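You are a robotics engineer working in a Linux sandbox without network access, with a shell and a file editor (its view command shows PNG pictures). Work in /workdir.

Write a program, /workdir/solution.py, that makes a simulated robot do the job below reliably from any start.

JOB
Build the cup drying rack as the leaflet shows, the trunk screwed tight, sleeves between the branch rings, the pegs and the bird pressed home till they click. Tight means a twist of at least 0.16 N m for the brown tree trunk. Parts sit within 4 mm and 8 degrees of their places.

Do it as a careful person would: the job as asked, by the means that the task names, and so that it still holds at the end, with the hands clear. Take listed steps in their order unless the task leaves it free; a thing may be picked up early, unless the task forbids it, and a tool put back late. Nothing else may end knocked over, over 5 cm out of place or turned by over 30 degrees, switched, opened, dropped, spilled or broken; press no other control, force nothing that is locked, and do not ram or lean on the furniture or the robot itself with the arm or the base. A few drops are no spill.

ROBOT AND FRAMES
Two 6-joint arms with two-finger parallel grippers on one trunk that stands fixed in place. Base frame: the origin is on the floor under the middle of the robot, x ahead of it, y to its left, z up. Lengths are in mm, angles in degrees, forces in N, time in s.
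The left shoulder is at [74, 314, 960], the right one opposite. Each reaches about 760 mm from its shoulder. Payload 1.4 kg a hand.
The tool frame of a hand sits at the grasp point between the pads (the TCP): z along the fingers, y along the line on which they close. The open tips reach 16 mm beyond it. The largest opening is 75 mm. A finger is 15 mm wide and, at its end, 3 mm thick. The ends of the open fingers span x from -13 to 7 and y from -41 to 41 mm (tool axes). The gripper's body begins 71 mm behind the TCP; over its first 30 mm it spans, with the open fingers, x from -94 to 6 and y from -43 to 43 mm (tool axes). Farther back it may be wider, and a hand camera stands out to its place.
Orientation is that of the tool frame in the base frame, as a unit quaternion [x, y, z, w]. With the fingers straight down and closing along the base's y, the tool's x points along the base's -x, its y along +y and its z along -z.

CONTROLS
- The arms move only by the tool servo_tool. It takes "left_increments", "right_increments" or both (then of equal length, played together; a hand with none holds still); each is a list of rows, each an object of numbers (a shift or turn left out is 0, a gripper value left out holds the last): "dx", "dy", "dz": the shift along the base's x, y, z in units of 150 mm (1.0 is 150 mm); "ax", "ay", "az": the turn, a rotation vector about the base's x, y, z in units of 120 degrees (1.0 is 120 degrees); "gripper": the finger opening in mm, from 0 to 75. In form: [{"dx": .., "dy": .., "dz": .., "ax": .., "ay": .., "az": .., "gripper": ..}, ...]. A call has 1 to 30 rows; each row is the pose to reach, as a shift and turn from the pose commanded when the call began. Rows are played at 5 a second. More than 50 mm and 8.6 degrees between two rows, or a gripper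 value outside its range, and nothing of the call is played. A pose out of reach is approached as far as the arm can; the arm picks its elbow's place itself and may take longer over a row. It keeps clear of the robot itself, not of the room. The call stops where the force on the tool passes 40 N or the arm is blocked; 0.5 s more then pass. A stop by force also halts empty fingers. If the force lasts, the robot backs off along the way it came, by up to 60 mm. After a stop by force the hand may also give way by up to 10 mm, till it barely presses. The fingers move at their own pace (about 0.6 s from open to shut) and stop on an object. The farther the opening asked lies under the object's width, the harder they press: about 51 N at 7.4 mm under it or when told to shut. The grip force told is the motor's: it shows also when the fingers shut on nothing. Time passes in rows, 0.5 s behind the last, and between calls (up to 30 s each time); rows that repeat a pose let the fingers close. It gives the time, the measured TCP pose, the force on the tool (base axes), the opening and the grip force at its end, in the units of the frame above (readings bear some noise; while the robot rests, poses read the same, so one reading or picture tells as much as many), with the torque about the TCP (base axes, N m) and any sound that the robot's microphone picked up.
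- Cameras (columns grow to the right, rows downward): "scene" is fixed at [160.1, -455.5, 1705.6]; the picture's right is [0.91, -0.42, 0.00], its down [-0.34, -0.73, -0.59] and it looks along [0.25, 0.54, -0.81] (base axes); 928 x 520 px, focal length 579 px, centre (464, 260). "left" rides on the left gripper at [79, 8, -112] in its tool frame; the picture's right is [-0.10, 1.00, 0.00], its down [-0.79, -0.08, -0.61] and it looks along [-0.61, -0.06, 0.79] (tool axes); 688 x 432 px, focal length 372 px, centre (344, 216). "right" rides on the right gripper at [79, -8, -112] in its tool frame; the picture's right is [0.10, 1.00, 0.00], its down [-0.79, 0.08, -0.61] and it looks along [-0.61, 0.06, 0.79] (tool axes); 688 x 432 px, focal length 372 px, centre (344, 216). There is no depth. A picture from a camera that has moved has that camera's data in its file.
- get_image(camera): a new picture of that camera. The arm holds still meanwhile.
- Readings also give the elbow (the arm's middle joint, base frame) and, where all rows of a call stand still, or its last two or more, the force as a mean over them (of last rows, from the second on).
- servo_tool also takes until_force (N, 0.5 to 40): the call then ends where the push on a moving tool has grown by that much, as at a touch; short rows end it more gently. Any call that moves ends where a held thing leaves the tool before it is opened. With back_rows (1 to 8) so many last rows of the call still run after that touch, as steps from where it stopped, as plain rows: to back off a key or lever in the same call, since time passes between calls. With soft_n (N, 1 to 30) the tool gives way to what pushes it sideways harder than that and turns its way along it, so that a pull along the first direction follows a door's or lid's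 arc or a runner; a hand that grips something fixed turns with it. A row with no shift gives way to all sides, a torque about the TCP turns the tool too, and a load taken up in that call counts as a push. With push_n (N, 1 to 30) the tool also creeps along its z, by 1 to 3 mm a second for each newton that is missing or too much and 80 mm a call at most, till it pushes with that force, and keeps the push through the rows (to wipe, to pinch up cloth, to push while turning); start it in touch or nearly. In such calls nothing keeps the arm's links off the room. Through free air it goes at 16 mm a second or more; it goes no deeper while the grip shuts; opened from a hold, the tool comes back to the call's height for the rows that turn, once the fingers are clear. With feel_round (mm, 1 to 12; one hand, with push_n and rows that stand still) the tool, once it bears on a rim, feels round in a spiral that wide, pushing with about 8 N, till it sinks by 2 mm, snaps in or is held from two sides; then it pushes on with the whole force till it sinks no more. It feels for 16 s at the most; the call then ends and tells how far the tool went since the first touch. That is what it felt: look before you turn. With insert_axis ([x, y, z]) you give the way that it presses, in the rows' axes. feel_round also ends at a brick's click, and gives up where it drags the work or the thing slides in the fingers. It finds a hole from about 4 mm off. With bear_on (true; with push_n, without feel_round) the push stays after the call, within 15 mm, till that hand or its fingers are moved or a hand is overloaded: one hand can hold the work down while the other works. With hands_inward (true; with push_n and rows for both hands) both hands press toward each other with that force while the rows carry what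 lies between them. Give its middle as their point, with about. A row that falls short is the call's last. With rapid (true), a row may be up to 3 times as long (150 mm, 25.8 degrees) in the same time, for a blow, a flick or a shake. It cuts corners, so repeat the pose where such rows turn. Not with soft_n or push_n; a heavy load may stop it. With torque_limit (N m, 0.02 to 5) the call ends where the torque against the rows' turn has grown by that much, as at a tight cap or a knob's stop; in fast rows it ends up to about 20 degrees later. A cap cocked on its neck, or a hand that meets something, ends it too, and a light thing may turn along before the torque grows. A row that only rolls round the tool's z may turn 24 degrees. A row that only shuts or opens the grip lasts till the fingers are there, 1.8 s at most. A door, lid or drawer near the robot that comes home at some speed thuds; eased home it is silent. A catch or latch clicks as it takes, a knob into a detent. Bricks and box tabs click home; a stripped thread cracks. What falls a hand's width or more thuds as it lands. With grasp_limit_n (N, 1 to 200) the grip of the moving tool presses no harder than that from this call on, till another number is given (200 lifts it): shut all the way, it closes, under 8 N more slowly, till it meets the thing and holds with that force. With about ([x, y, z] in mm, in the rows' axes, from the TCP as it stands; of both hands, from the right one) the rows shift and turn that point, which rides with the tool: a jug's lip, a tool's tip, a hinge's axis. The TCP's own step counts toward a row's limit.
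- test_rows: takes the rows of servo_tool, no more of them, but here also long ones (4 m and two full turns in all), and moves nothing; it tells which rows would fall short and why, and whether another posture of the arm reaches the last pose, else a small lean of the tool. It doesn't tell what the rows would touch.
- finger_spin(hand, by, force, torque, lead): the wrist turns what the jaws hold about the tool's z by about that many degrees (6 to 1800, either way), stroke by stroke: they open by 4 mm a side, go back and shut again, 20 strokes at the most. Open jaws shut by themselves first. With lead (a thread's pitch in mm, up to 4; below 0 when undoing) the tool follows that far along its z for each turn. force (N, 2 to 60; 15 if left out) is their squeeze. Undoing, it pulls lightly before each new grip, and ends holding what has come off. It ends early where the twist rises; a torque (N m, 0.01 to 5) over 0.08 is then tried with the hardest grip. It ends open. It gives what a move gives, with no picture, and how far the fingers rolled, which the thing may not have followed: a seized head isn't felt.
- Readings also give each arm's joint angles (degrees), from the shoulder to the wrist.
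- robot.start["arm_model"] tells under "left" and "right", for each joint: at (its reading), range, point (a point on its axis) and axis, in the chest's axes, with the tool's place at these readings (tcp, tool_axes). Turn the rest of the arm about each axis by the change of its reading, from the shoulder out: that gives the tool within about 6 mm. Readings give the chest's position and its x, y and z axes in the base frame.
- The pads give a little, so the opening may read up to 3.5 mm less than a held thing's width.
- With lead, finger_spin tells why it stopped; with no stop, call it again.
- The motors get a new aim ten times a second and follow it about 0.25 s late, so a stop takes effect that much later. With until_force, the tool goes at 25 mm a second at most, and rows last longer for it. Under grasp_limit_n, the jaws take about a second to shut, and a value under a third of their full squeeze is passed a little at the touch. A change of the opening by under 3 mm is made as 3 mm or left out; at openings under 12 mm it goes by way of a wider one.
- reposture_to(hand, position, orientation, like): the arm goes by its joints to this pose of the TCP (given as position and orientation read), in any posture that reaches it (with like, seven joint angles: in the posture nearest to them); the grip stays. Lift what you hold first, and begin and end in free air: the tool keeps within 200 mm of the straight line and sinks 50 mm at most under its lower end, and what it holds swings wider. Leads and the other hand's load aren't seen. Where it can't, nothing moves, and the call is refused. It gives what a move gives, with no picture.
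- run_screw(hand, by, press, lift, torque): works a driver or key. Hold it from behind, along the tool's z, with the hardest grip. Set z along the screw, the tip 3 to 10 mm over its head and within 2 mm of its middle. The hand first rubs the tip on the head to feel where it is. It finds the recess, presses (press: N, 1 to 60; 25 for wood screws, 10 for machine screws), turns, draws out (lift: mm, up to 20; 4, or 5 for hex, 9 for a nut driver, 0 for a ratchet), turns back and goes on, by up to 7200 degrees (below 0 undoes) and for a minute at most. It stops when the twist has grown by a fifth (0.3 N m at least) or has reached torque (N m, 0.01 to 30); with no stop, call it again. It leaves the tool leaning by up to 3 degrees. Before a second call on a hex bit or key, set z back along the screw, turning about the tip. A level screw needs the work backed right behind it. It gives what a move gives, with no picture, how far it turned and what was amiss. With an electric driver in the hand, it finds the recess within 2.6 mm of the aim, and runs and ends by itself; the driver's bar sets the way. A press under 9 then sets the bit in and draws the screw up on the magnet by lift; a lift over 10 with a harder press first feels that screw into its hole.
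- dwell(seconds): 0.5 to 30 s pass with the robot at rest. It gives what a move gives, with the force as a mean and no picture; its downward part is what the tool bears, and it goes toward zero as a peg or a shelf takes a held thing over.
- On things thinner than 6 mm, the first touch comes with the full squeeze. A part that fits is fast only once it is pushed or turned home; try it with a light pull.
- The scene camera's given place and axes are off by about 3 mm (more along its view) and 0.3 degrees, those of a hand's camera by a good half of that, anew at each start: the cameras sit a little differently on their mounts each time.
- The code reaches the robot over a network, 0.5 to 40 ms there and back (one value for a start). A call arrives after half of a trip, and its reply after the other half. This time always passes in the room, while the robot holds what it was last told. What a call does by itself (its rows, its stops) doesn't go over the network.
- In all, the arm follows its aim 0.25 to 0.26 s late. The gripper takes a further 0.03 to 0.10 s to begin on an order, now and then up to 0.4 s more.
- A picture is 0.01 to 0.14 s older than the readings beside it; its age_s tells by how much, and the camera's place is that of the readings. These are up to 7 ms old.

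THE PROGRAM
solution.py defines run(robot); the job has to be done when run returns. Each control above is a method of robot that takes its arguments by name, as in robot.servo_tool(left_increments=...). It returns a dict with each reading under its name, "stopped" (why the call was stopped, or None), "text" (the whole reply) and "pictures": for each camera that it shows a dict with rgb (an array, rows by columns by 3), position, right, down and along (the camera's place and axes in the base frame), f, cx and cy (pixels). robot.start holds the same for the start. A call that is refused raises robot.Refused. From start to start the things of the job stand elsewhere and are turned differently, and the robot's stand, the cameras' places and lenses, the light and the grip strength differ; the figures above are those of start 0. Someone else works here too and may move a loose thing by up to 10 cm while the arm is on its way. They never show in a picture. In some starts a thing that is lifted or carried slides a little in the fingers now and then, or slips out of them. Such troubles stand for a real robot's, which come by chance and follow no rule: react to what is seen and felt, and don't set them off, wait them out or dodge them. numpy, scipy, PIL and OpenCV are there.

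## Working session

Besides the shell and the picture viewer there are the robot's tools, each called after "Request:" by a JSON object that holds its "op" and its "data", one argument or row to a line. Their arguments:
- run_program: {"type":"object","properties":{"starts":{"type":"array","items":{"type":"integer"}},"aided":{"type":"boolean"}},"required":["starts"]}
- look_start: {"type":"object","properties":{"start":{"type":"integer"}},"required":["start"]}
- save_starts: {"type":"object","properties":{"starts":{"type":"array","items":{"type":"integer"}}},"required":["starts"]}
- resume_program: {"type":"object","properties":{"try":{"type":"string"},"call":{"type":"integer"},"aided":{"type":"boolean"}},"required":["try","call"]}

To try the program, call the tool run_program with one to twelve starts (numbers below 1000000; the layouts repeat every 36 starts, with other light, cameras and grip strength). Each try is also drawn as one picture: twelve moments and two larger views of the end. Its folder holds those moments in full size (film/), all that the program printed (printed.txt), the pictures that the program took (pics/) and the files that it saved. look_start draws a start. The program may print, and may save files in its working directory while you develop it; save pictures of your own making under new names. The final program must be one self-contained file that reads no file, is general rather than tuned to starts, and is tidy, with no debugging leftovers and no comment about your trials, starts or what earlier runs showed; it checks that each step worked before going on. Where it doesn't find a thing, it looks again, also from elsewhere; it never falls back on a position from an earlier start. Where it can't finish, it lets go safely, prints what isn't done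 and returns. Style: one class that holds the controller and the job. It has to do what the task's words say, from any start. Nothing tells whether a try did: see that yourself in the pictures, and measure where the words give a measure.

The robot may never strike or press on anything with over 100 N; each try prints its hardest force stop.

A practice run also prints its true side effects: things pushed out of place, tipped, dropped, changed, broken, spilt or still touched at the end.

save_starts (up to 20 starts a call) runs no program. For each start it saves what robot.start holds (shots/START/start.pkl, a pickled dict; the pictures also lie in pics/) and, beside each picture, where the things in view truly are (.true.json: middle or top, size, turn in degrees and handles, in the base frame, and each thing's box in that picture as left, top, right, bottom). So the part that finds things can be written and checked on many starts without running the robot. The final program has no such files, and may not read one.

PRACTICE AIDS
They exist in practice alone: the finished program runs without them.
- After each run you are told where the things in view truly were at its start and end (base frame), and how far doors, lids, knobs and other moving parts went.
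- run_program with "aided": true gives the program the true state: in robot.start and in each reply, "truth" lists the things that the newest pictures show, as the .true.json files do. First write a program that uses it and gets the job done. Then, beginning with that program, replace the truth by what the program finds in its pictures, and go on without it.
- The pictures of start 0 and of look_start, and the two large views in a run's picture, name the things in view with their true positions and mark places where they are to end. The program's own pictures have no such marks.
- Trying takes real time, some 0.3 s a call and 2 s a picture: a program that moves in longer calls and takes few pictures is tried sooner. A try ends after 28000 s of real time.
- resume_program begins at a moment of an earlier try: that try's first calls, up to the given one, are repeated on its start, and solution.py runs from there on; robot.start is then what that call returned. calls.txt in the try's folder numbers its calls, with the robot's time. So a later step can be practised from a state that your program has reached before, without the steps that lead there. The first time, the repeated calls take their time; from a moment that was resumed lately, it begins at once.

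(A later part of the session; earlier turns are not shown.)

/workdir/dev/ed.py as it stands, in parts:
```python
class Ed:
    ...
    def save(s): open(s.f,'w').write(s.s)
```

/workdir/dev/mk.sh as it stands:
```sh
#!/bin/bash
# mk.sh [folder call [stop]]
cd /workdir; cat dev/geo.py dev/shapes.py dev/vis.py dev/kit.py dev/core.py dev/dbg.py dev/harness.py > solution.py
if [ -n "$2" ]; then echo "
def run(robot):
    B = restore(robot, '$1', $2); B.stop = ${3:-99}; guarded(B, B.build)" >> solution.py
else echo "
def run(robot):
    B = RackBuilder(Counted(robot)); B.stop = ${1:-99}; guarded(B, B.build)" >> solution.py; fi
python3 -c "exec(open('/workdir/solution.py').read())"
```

View /workdir/dev/ends069.png

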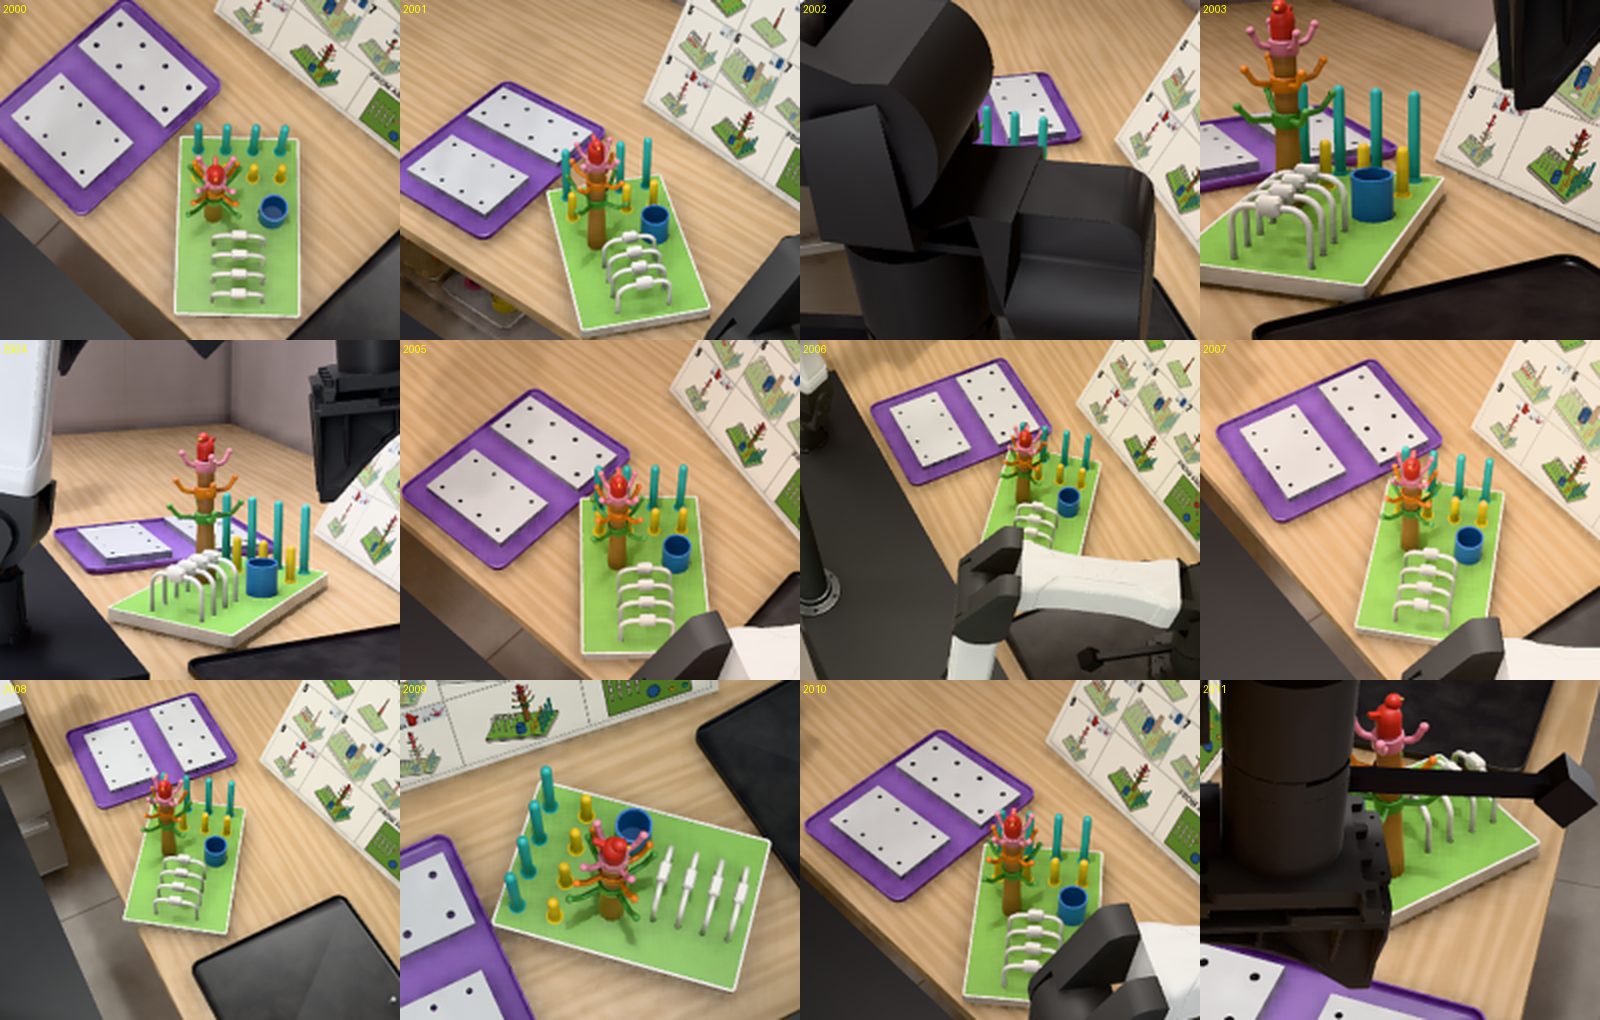

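```bash
cd /workdir; cat > dev/lasts.py <<'EOF'
import sys,glob,os
from PIL import Image, ImageDraw
ds=sorted(glob.glob('/workdir/runs/%s_start*'%sys.argv[1]))
W=Image.new('RGB',(4*400,3*300))
for k,d in enumerate(ds):
    fs=sorted((f for f in glob.glob(d+'/pics/*_right.png')),key=lambda f:int(os.path.basename(f).split('_')[0]))
    im=Image.open(fs[-1]).convert('RGB').crop((144,132,544,432))
    ImageDraw.Draw(im).text((3,3),d[-4:],fill=(255,255,0))
    W.paste(im,((k%4)*400,(k//4)*300))
W.save('/workdir/dev/lasts.png')
EOF
python3 dev/lasts.py 069; python3 - <<'EOF'
import glob,os
from PIL import Image, ImageDraw
fs=sorted(glob.glob('/workdir/runs/069_start2001/pics/*.png'),key=lambda f:int(os.path.basename(f).split('_')[0]))
fs=[f for f in fs if 195<=int(os.path.basename(f).split('_')[0])<=312]
print(len(fs))
W=Image.new('RGB',(5*320,((len(fs)+4)//5)*201))
for k,f in enumerate(fs):
    im=Image.open(f).convert('RGB').resize((320,201))
    ImageDraw.Draw(im).text((3,3),os.path.basename(f),fill=(255,255,0))
    W.paste(im,((k%5)*320,(k//5)*201))
W.save('/workdir/dev/t2001.png')
EOF
```

```text
17
```

View /workdir/dev/lasts.png

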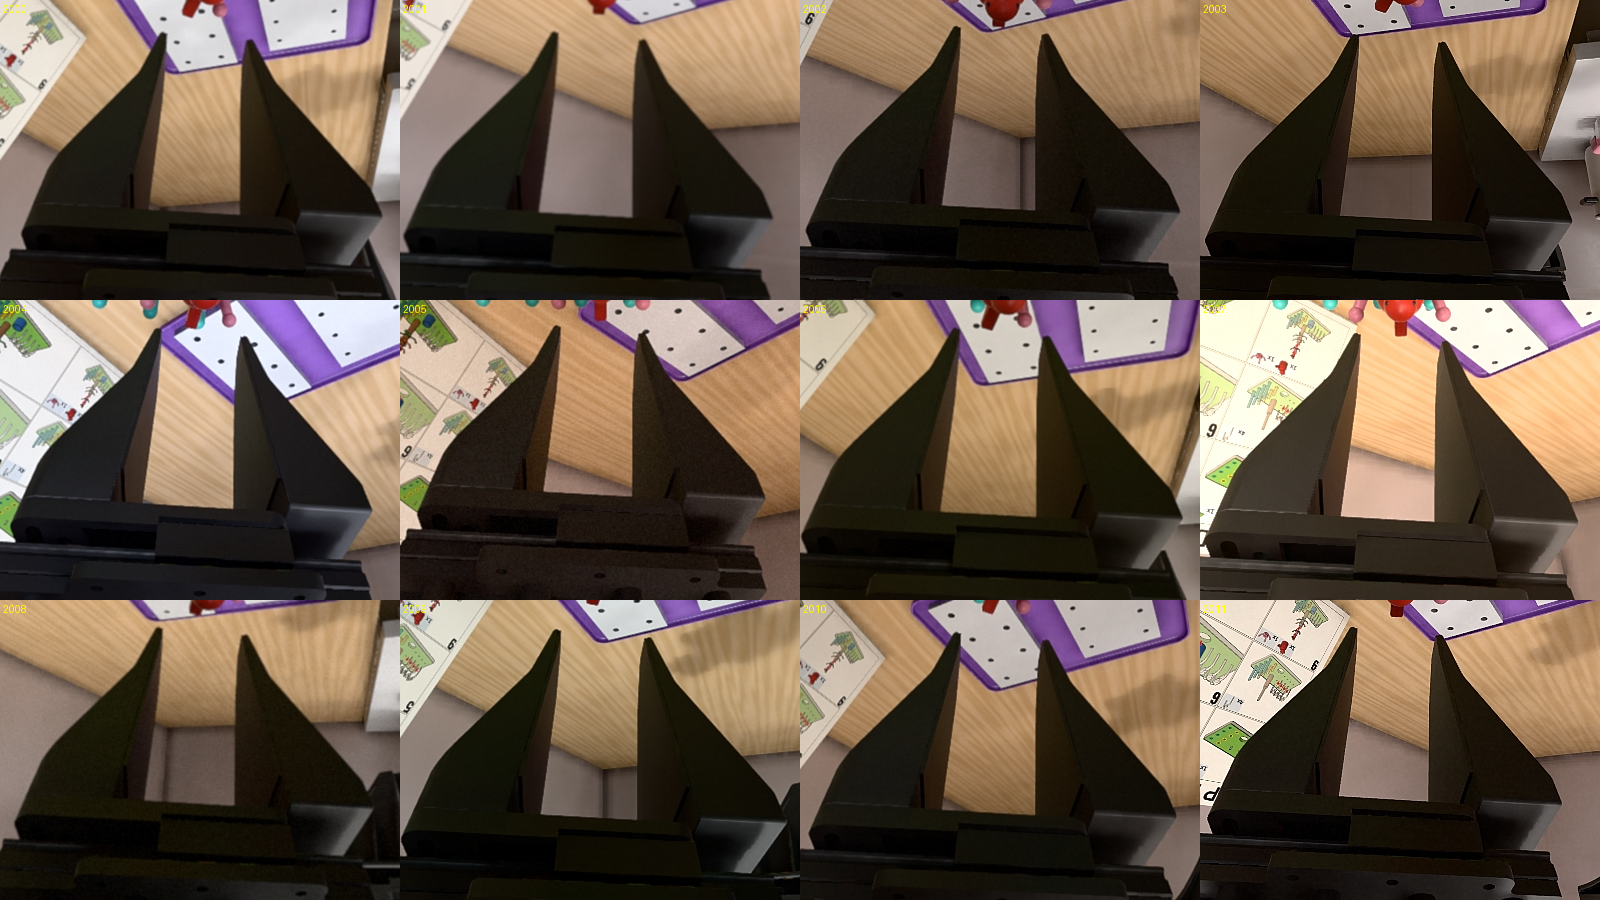

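View /workdir/dev/t2001.png

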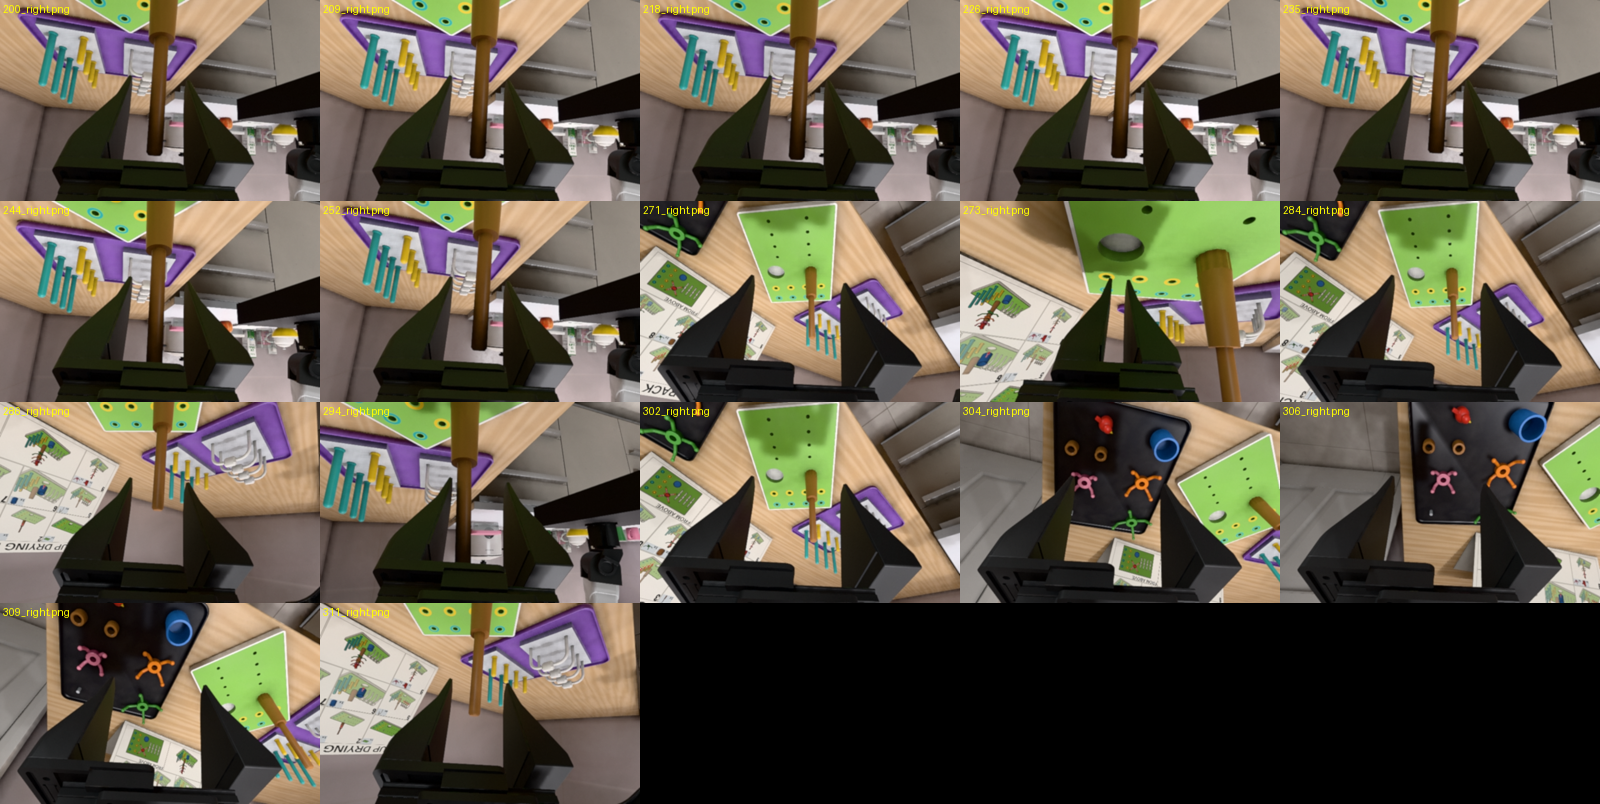

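```bash
cd /workdir; sed -i 's/crop((144,132,544,432))/crop((144,0,544,300))/' dev/lasts.py; python3 dev/lasts.py 069; dev/mk.sh 1; grep -n "def score" -A40 dev/harness.py | head -70
```

```text
51:def score(B):
52-    r = B.robot.get_image(camera='scene')
53-    if 'truth' not in r: return
54-    T = list(r['truth']); names = {t['name'] for t in T}
55-    for n, tr in TRUTHS[::-1]:
56-        new = [t for t in tr if t['name'] not in names]; T += new; names |= {t['name'] for t in new}
57-    b = [t for t in T if 'base' in t['name']][0]; base = shift(*b['centre'][:2], 0) @ turn(2, b['yaw'])
58-    W = {'trunk': [(*STUD, 852)], 'yellow': [(*h, 784) for h in YELLOW_HOLES], 'teal': [(*h, 807) for h in TEAL_HOLES], 'hoop': [(*h, 788) for h in HOOP_PLACES],
59-         'holder': [(*WELL, 779)], 'green branch': [(*STUD, 858)], 'orange': [(*STUD, 892)], 'pink': [(*STUD, 926)], 'sleeve': [(*STUD, 869), (*STUD, 903)], 'bird': [(*STUD, 944.5)]}
60-    bad, info = [], []
61-    for t in T:
62-        k = [k for k in W if k in t['name']]
63-        if not k: continue
64-        k = k[-1]; p = apply(inv(base), t['centre']); e = min((p - w for w in W[k]), key=norm)
65-        y = wrap(t['yaw'] - b['yaw'], 90) if k in ('green branch', 'orange', 'pink', 'bird', 'hoop') else 0
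66-        s = '%s %s y%.0f t%s' % (k[:6], e.round().astype(int).tolist(), y, t.get('tilt'))
67-        if k in ('green branch', 'orange', 'pink', 'bird'): info.append('%s%.0f' % (k[0], y))
68-        if k == 'bird': info.append(str(e.round().astype(int).tolist()))
69-        if norm(e) > (3.2 if k != 'bird' else 6) or abs(y) > 6 or t.get('tilt', 0) > 5: bad.append(s)
70-    B.note('SCORE', len(T), 'BAD' if bad else 'ok', bad, *info)
```

View /workdir/dev/lasts.png

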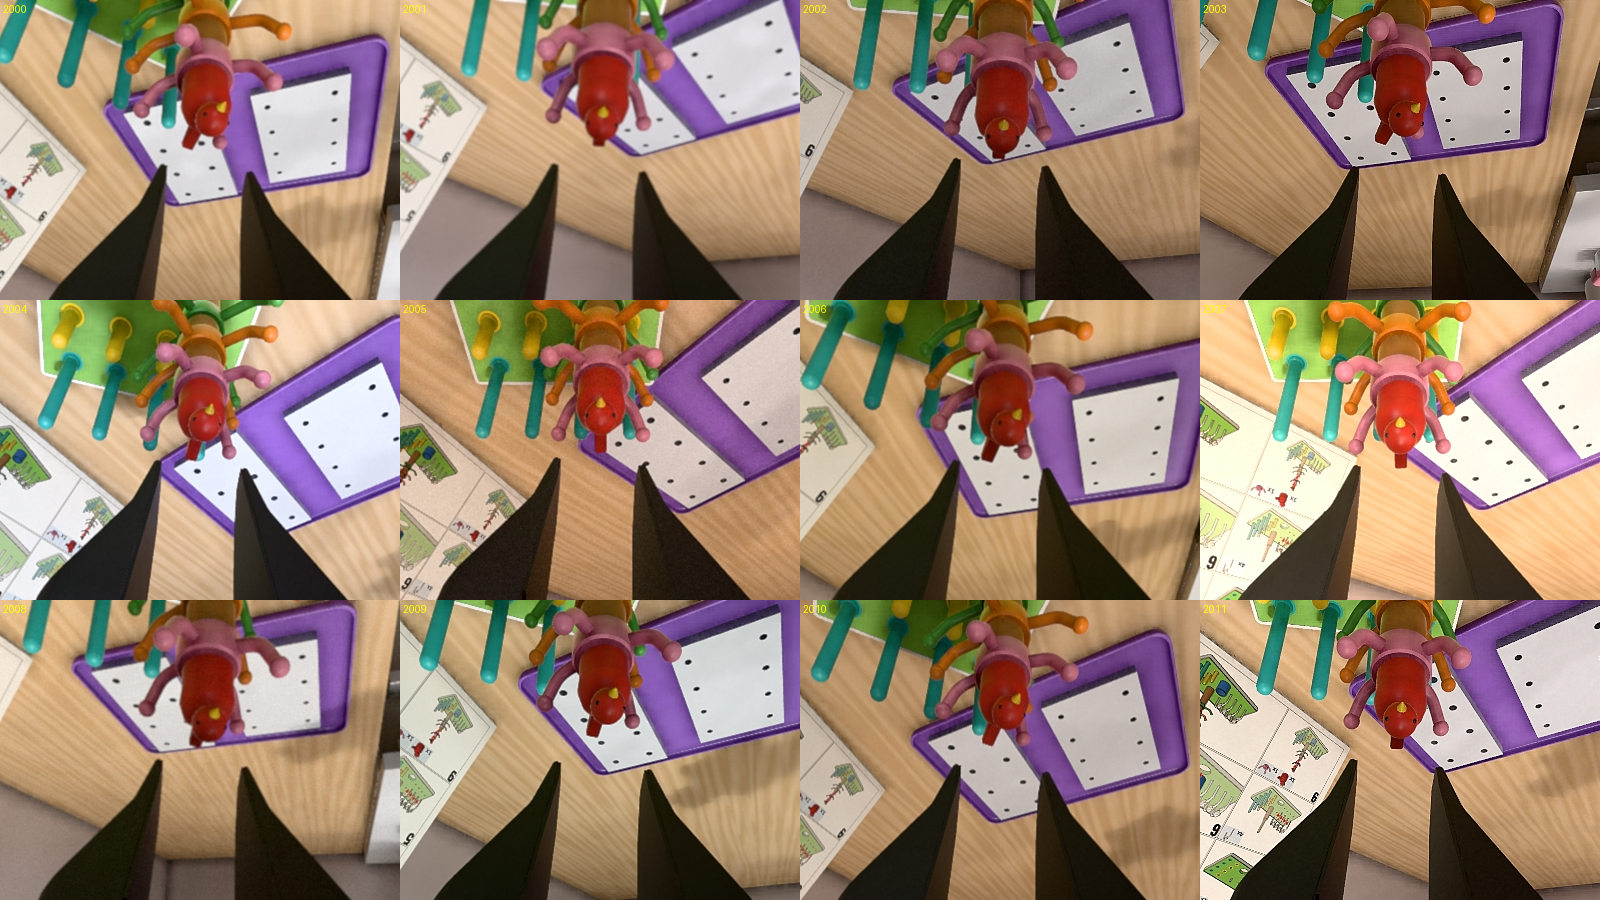

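Request:
{"op": "run_program", "data": {
  "starts": [2001,1569,1570,1605,1562,1641],
  "aided": true
}}

```text
start 2001: the program ran to its end; ended at 513 s after 243 calls; force stops 0; side effects: none; picture: runs/070_start2001/film.png
truly, at the start (base frame, mm): green rack base middle [520.0, 39.0, 763.0], turned 11.0 degrees; white plate hoop middle [456.0, 410.0, 784.0], turned -90.0 degrees; white plate hoop middle [456.0, 370.0, 784.0], turned -90.0 degrees; white plate hoop middle [456.0, 330.0, 784.0], turned -90.0 degrees; white plate hoop middle [456.0, 290.0, 784.0], turned -90.0 degrees; blue spoon holder middle [399.0, -154.0, 775.0], turned 94.0 degrees; large green branch ring middle [609.0, -143.0, 762.0], turned -111.0 degrees; brown trunk sleeve middle [452.0, -256.0, 759.0], turned 94.0 degrees; medium orange branch ring middle [492.0, -158.0, 762.0], turned 94.0 degrees; brown trunk sleeve middle [456.0, -311.0, 759.0], turned 94.0 degrees; small pink branch ring middle [524.0, -277.0, 762.0], turned 94.0 degrees; short yellow peg middle [576.0, 425.0, 780.0], turned 90.0 degrees; short yellow peg middle [576.0, 375.0, 780.0], turned 90.0 degrees; short yellow peg middle [576.0, 325.0, 780.0], turned 90.0 degrees; short yellow peg middle [576.0, 275.0, 780.0], turned 90.0 degrees; tall teal peg middle [626.0, 425.0, 803.0], turned 90.0 degrees
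truly, at the end (base frame, mm): green rack base middle [480.0, 66.0, 763.0], turned 48.0 degrees; white plate hoop middle [456.0, 411.0, 784.0], turned -90.0 degrees; white plate hoop middle [456.0, 371.0, 784.0], turned -90.0 degrees; white plate hoop middle [456.0, 331.0, 784.0], turned -90.0 degrees; white plate hoop middle [456.0, 291.0, 784.0], turned -90.0 degrees; blue spoon holder middle [399.0, -154.0, 775.0], turned 94.0 degrees; large green branch ring middle [609.0, -143.0, 762.0], turned -111.0 degrees; brown trunk sleeve middle [452.0, -256.0, 759.0], turned 94.0 degrees; medium orange branch ring middle [492.0, -158.0, 762.0], turned 94.0 degrees; brown trunk sleeve middle [456.0, -311.0, 759.0], turned 94.0 degrees; small pink branch ring middle [524.0, -277.0, 762.0], turned 94.0 degrees; short yellow peg middle [576.0, 426.0, 780.0], turned 90.0 degrees; short yellow peg middle [576.0, 376.0, 780.0], turned 90.0 degrees; short yellow peg middle [576.0, 326.0, 780.0], turned 90.0 degrees; short yellow peg middle [576.0, 276.0, 780.0], turned 90.0 degrees; tall teal peg middle [626.0, 426.0, 803.0], turned 90.0 degrees
Not done or not sure: not put in: yellow peg, yellow peg, yellow peg, yellow peg, teal peg, teal peg, teal peg, teal peg, hoop, hoop, hoop, hoop, holder, green ring, sleeve, orange ring, sleeve, pink ring, bird
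seated 1 calls 243 real 589

start 1569: the program ran to its end; ended at 580 s after 301 calls; force stops 0; side effects: none; picture: runs/070_start1569/film.png
truly, at the start (base frame, mm): green rack base middle [520.0, 39.0, 763.0], turned 11.0 degrees; white plate hoop middle [456.0, 410.0, 784.0], turned -90.0 degrees; white plate hoop middle [456.0, 370.0, 784.0], turned -90.0 degrees; white plate hoop middle [456.0, 330.0, 784.0], turned -90.0 degrees; white plate hoop middle [456.0, 290.0, 784.0], turned -90.0 degrees; blue spoon holder middle [399.0, -154.0, 775.0], turned 94.0 degrees; large green branch ring middle [609.0, -143.0, 762.0], turned -111.0 degrees; brown trunk sleeve middle [452.0, -256.0, 759.0], turned 94.0 degrees; medium orange branch ring middle [492.0, -158.0, 762.0], turned 94.0 degrees; brown trunk sleeve middle [456.0, -311.0, 759.0], turned 94.0 degrees; small pink branch ring middle [524.0, -277.0, 762.0], turned 94.0 degrees; short yellow peg middle [576.0, 425.0, 780.0], turned 90.0 degrees; short yellow peg middle [576.0, 375.0, 780.0], turned 90.0 degrees; short yellow peg middle [576.0, 325.0, 780.0], turned 90.0 degrees; short yellow peg middle [576.0, 275.0, 780.0], turned 90.0 degrees; tall teal peg middle [626.0, 425.0, 803.0], turned 90.0 degrees
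truly, at the end (base frame, mm): green rack base middle [478.0, 76.0, 763.0], turned 49.0 degrees; white plate hoop middle [456.0, 410.0, 784.0], turned -90.0 degrees; white plate hoop middle [456.0, 370.0, 784.0], turned -90.0 degrees; white plate hoop middle [456.0, 330.0, 784.0], turned -90.0 degrees; white plate hoop middle [456.0, 290.0, 784.0], turned -90.0 degrees; blue spoon holder middle [399.0, -154.0, 775.0], turned 94.0 degrees; large green branch ring middle [609.0, -143.0, 762.0], turned -111.0 degrees; brown trunk sleeve middle [452.0, -256.0, 759.0], turned 94.0 degrees; medium orange branch ring middle [492.0, -158.0, 762.0], turned 94.0 degrees; brown trunk sleeve middle [456.0, -311.0, 759.0], turned 94.0 degrees; small pink branch ring middle [524.0, -277.0, 762.0], turned 94.0 degrees; short yellow peg middle [576.0, 425.0, 780.0], turned 90.0 degrees; short yellow peg middle [576.0, 375.0, 780.0], turned 90.0 degrees; short yellow peg middle [576.0, 325.0, 780.0], turned 90.0 degrees; short yellow peg middle [576.0, 275.0, 780.0], turned 90.0 degrees; tall teal peg middle [626.0, 426.0, 803.0], turned 90.0 degrees
Not done or not sure: not put in: yellow peg, yellow peg, yellow peg, yellow peg, teal peg, teal peg, teal peg, teal peg, hoop, hoop, hoop, hoop, holder, green ring, sleeve, orange ring, sleeve, pink ring, bird
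seated 1 calls 301 real 660

start 1570: the program ran to its end; ended at 511 s after 253 calls; force stops 0; side effects: none; picture: runs/070_start1570/film.png
truly, at the start (base frame, mm): green rack base middle [515.0, 90.0, 763.0], turned 167.0 degrees; white plate hoop middle [456.0, 410.0, 784.0], turned -90.0 degrees; white plate hoop middle [456.0, 370.0, 784.0], turned -90.0 degrees; white plate hoop middle [456.0, 330.0, 784.0], turned -90.0 degrees; white plate hoop middle [456.0, 290.0, 784.0], turned -90.0 degrees; blue spoon holder middle [401.0, -111.0, 775.0], turned 92.0 degrees; large green branch ring middle [596.0, -120.0, 762.0], turned 92.0 degrees; brown trunk sleeve middle [451.0, -214.0, 759.0], turned 92.0 degrees; medium orange branch ring middle [494.0, -118.0, 762.0], turned 92.0 degrees; brown trunk sleeve middle [463.0, -283.0, 759.0], turned 159.0 degrees; small pink branch ring middle [522.0, -237.0, 762.0], turned 92.0 degrees; short yellow peg middle [576.0, 425.0, 780.0], turned 90.0 degrees; short yellow peg middle [576.0, 375.0, 780.0], turned 90.0 degrees; short yellow peg middle [576.0, 325.0, 780.0], turned 90.0 degrees; short yellow peg middle [576.0, 275.0, 780.0], turned 90.0 degrees; tall teal peg middle [626.0, 425.0, 803.0], turned 90.0 degrees
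truly, at the end (base frame, mm): green rack base middle [453.0, 93.0, 763.0], turned 56.0 degrees; white plate hoop middle [457.0, 301.0, 784.0], turned -91.0 degrees; blue spoon holder middle [400.0, -117.0, 775.0], turned 92.0 degrees; large green branch ring middle [594.0, -125.0, 762.0], turned 92.0 degrees; brown trunk sleeve middle [450.0, -220.0, 759.0], turned 92.0 degrees; medium orange branch ring middle [493.0, -124.0, 762.0], turned 92.0 degrees; brown trunk sleeve middle [463.0, -289.0, 759.0], turned 159.0 degrees; small pink branch ring middle [521.0, -242.0, 762.0], turned 92.0 degrees; short yellow peg middle [577.0, 333.0, 780.0], turned 89.0 degrees; short yellow peg middle [576.0, 283.0, 780.0], turned 89.0 degrees; tall teal peg middle [627.0, 332.0, 803.0], turned 89.0 degrees; tall teal peg middle [626.0, 282.0, 803.0], turned 88.0 degrees; brown tree trunk middle [431.0, 125.0, 852.0], turned 133.0 degrees; red bird middle [394.0, -225.0, 766.0], turned -118.0 degrees; purple tray middle [523.0, 359.0, 753.0], turned -91.0 degrees; black tray middle [507.0, -188.0, 754.0], turned -88.0 degrees
Not done or not sure: not put in: yellow peg, yellow peg, yellow peg, yellow peg, teal peg, teal peg, teal peg, teal peg, hoop, hoop, hoop, hoop, holder, green ring, sleeve, orange ring, sleeve, pink ring, bird
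seated 1 calls 253 real 621

start 1605: the program ran to its end; ended at 591 s after 291 calls; force stops 0; side effects: none; picture: runs/070_start1605/film.png
truly, at the start (base frame, mm): green rack base middle [520.0, 39.0, 763.0], turned 11.0 degrees; white plate hoop middle [456.0, 410.0, 784.0], turned -90.0 degrees; white plate hoop middle [456.0, 370.0, 784.0], turned -90.0 degrees; white plate hoop middle [456.0, 330.0, 784.0], turned -90.0 degrees; white plate hoop middle [456.0, 290.0, 784.0], turned -90.0 degrees; blue spoon holder middle [399.0, -154.0, 775.0], turned 94.0 degrees; large green branch ring middle [609.0, -143.0, 762.0], turned -111.0 degrees; brown trunk sleeve middle [452.0, -256.0, 759.0], turned 94.0 degrees; medium orange branch ring middle [492.0, -158.0, 762.0], turned 94.0 degrees; brown trunk sleeve middle [456.0, -311.0, 759.0], turned 94.0 degrees; small pink branch ring middle [524.0, -277.0, 762.0], turned 94.0 degrees; short yellow peg middle [576.0, 425.0, 780.0], turned 90.0 degrees; short yellow peg middle [576.0, 375.0, 780.0], turned 90.0 degrees; short yellow peg middle [576.0, 325.0, 780.0], turned 90.0 degrees; short yellow peg middle [576.0, 275.0, 780.0], turned 90.0 degrees; tall teal peg middle [626.0, 425.0, 803.0], turned 90.0 degrees
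truly, at the end (base frame, mm): green rack base middle [479.0, 68.0, 763.0], turned 47.0 degrees; white plate hoop middle [456.0, 411.0, 784.0], turned -90.0 degrees; white plate hoop middle [456.0, 371.0, 784.0], turned -90.0 degrees; white plate hoop middle [456.0, 331.0, 784.0], turned -90.0 degrees; white plate hoop middle [456.0, 291.0, 784.0], turned -90.0 degrees; blue spoon holder middle [399.0, -154.0, 775.0], turned 94.0 degrees; large green branch ring middle [609.0, -143.0, 762.0], turned -111.0 degrees; brown trunk sleeve middle [452.0, -256.0, 759.0], turned 94.0 degrees; medium orange branch ring middle [492.0, -158.0, 762.0], turned 94.0 degrees; brown trunk sleeve middle [456.0, -311.0, 759.0], turned 94.0 degrees; small pink branch ring middle [524.0, -277.0, 762.0], turned 94.0 degrees; short yellow peg middle [576.0, 426.0, 780.0], turned 90.0 degrees; short yellow peg middle [576.0, 376.0, 780.0], turned 90.0 degrees; short yellow peg middle [576.0, 326.0, 780.0], turned 90.0 degrees; short yellow peg middle [576.0, 276.0, 780.0], turned 90.0 degrees; tall teal peg middle [626.0, 426.0, 803.0], turned 90.0 degrees
Not done or not sure: not put in: yellow peg, yellow peg, yellow peg, yellow peg, teal peg, teal peg, teal peg, teal peg, hoop, hoop, hoop, hoop, holder, green ring, sleeve, orange ring, sleeve, pink ring, bird
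seated 1 calls 291 real 698

start 1562: the program ran to its end; ended at 462 s after 216 calls; force stops 0; side effects: none; picture: runs/070_start1562/film.png
truly, at the start (base frame, mm): green rack base middle [459.0, 124.0, 763.0], turned 105.0 degrees; white plate hoop middle [406.0, 460.0, 784.0], turned -90.0 degrees; white plate hoop middle [406.0, 420.0, 784.0], turned -90.0 degrees; white plate hoop middle [406.0, 380.0, 784.0], turned -90.0 degrees; white plate hoop middle [406.0, 340.0, 784.0], turned -90.0 degrees; blue spoon holder middle [367.0, -96.0, 775.0], turned 89.0 degrees; large green branch ring middle [562.0, -115.0, 762.0], turned 89.0 degrees; brown trunk sleeve middle [412.0, -202.0, 759.0], turned 89.0 degrees; medium orange branch ring middle [460.0, -108.0, 762.0], turned 89.0 degrees; brown trunk sleeve middle [411.0, -257.0, 759.0], turned 89.0 degrees; small pink branch ring middle [477.0, -209.0, 762.0], turned -144.0 degrees; short yellow peg middle [526.0, 475.0, 780.0], turned 90.0 degrees; short yellow peg middle [526.0, 425.0, 780.0], turned 90.0 degrees; short yellow peg middle [526.0, 375.0, 780.0], turned 90.0 degrees; short yellow peg middle [526.0, 325.0, 780.0], turned 90.0 degrees; tall teal peg middle [576.0, 475.0, 803.0], turned 90.0 degrees
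truly, at the end (base frame, mm): green rack base middle [423.0, 122.0, 763.0], turned 58.0 degrees; white plate hoop middle [406.0, 460.0, 784.0], turned -90.0 degrees; white plate hoop middle [406.0, 420.0, 784.0], turned -90.0 degrees; white plate hoop middle [406.0, 380.0, 784.0], turned -90.0 degrees; white plate hoop middle [406.0, 340.0, 784.0], turned -90.0 degrees; blue spoon holder middle [367.0, -96.0, 775.0], turned 89.0 degrees; large green branch ring middle [561.0, -115.0, 762.0], turned 89.0 degrees; brown trunk sleeve middle [412.0, -202.0, 759.0], turned 89.0 degrees; medium orange branch ring middle [460.0, -108.0, 762.0], turned 89.0 degrees; brown trunk sleeve middle [411.0, -257.0, 759.0], turned 89.0 degrees; small pink branch ring middle [477.0, -209.0, 762.0], turned -144.0 degrees; short yellow peg middle [526.0, 475.0, 780.0], turned 90.0 degrees; short yellow peg middle [526.0, 425.0, 780.0], turned 90.0 degrees; short yellow peg middle [526.0, 375.0, 780.0], turned 90.0 degrees; short yellow peg middle [526.0, 325.0, 780.0], turned 90.0 degrees; tall teal peg middle [576.0, 475.0, 803.0], turned 90.0 degrees
Not done or not sure: not put in: yellow peg, yellow peg, yellow peg, yellow peg, teal peg, teal peg, teal peg, teal peg, hoop, hoop, hoop, hoop, holder, green ring, sleeve, orange ring, sleeve, pink ring, bird
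seated 1 calls 216 real 562

start 1641: the program ran to its end; ended at 546 s after 272 calls; force stops 0; side effects: none; picture: runs/070_start1641/film.png
truly, at the start (base frame, mm): green rack base middle [520.0, 39.0, 763.0], turned 11.0 degrees; white plate hoop middle [456.0, 410.0, 784.0], turned -90.0 degrees; white plate hoop middle [456.0, 370.0, 784.0], turned -90.0 degrees; white plate hoop middle [456.0, 330.0, 784.0], turned -90.0 degrees; white plate hoop middle [456.0, 290.0, 784.0], turned -90.0 degrees; blue spoon holder middle [399.0, -154.0, 775.0], turned 94.0 degrees; large green branch ring middle [609.0, -143.0, 762.0], turned -111.0 degrees; brown trunk sleeve middle [452.0, -256.0, 759.0], turned 94.0 degrees; medium orange branch ring middle [492.0, -158.0, 762.0], turned 94.0 degrees; brown trunk sleeve middle [456.0, -311.0, 759.0], turned 94.0 degrees; small pink branch ring middle [524.0, -277.0, 762.0], turned 94.0 degrees; short yellow peg middle [576.0, 425.0, 780.0], turned 90.0 degrees; short yellow peg middle [576.0, 375.0, 780.0], turned 90.0 degrees; short yellow peg middle [576.0, 325.0, 780.0], turned 90.0 degrees; short yellow peg middle [576.0, 275.0, 780.0], turned 90.0 degrees; tall teal peg middle [626.0, 425.0, 803.0], turned 90.0 degrees
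truly, at the end (base frame, mm): green rack base middle [477.0, 67.0, 763.0], turned 49.0 degrees; white plate hoop middle [456.0, 291.0, 784.0], turned -90.0 degrees; blue spoon holder middle [399.0, -154.0, 775.0], turned 94.0 degrees; large green branch ring middle [609.0, -143.0, 762.0], turned -111.0 degrees; brown trunk sleeve middle [452.0, -256.0, 759.0], turned 94.0 degrees; medium orange branch ring middle [492.0, -158.0, 762.0], turned 94.0 degrees; brown trunk sleeve middle [456.0, -311.0, 759.0], turned 94.0 degrees; small pink branch ring middle [524.0, -277.0, 762.0], turned 94.0 degrees; short yellow peg middle [576.0, 276.0, 780.0], turned 90.0 degrees; tall teal peg middle [626.0, 426.0, 803.0], turned 90.0 degrees; tall teal peg middle [626.0, 276.0, 803.0], turned 90.0 degrees; brown tree trunk middle [460.0, 101.0, 852.0], turned 144.0 degrees; red bird middle [396.0, -263.0, 766.0], turned -116.0 degrees; purple tray middle [521.0, 351.0, 753.0], turned -90.0 degrees; black tray middle [508.0, -223.0, 754.0], turned -86.0 degrees
Not done or not sure: not put in: yellow peg, yellow peg, yellow peg, yellow peg, teal peg, teal peg, teal peg, teal peg, hoop, hoop, hoop, hoop, holder, green ring, sleeve, orange ring, sleeve, pink ring, bird
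seated 1 calls 272 real 652
```

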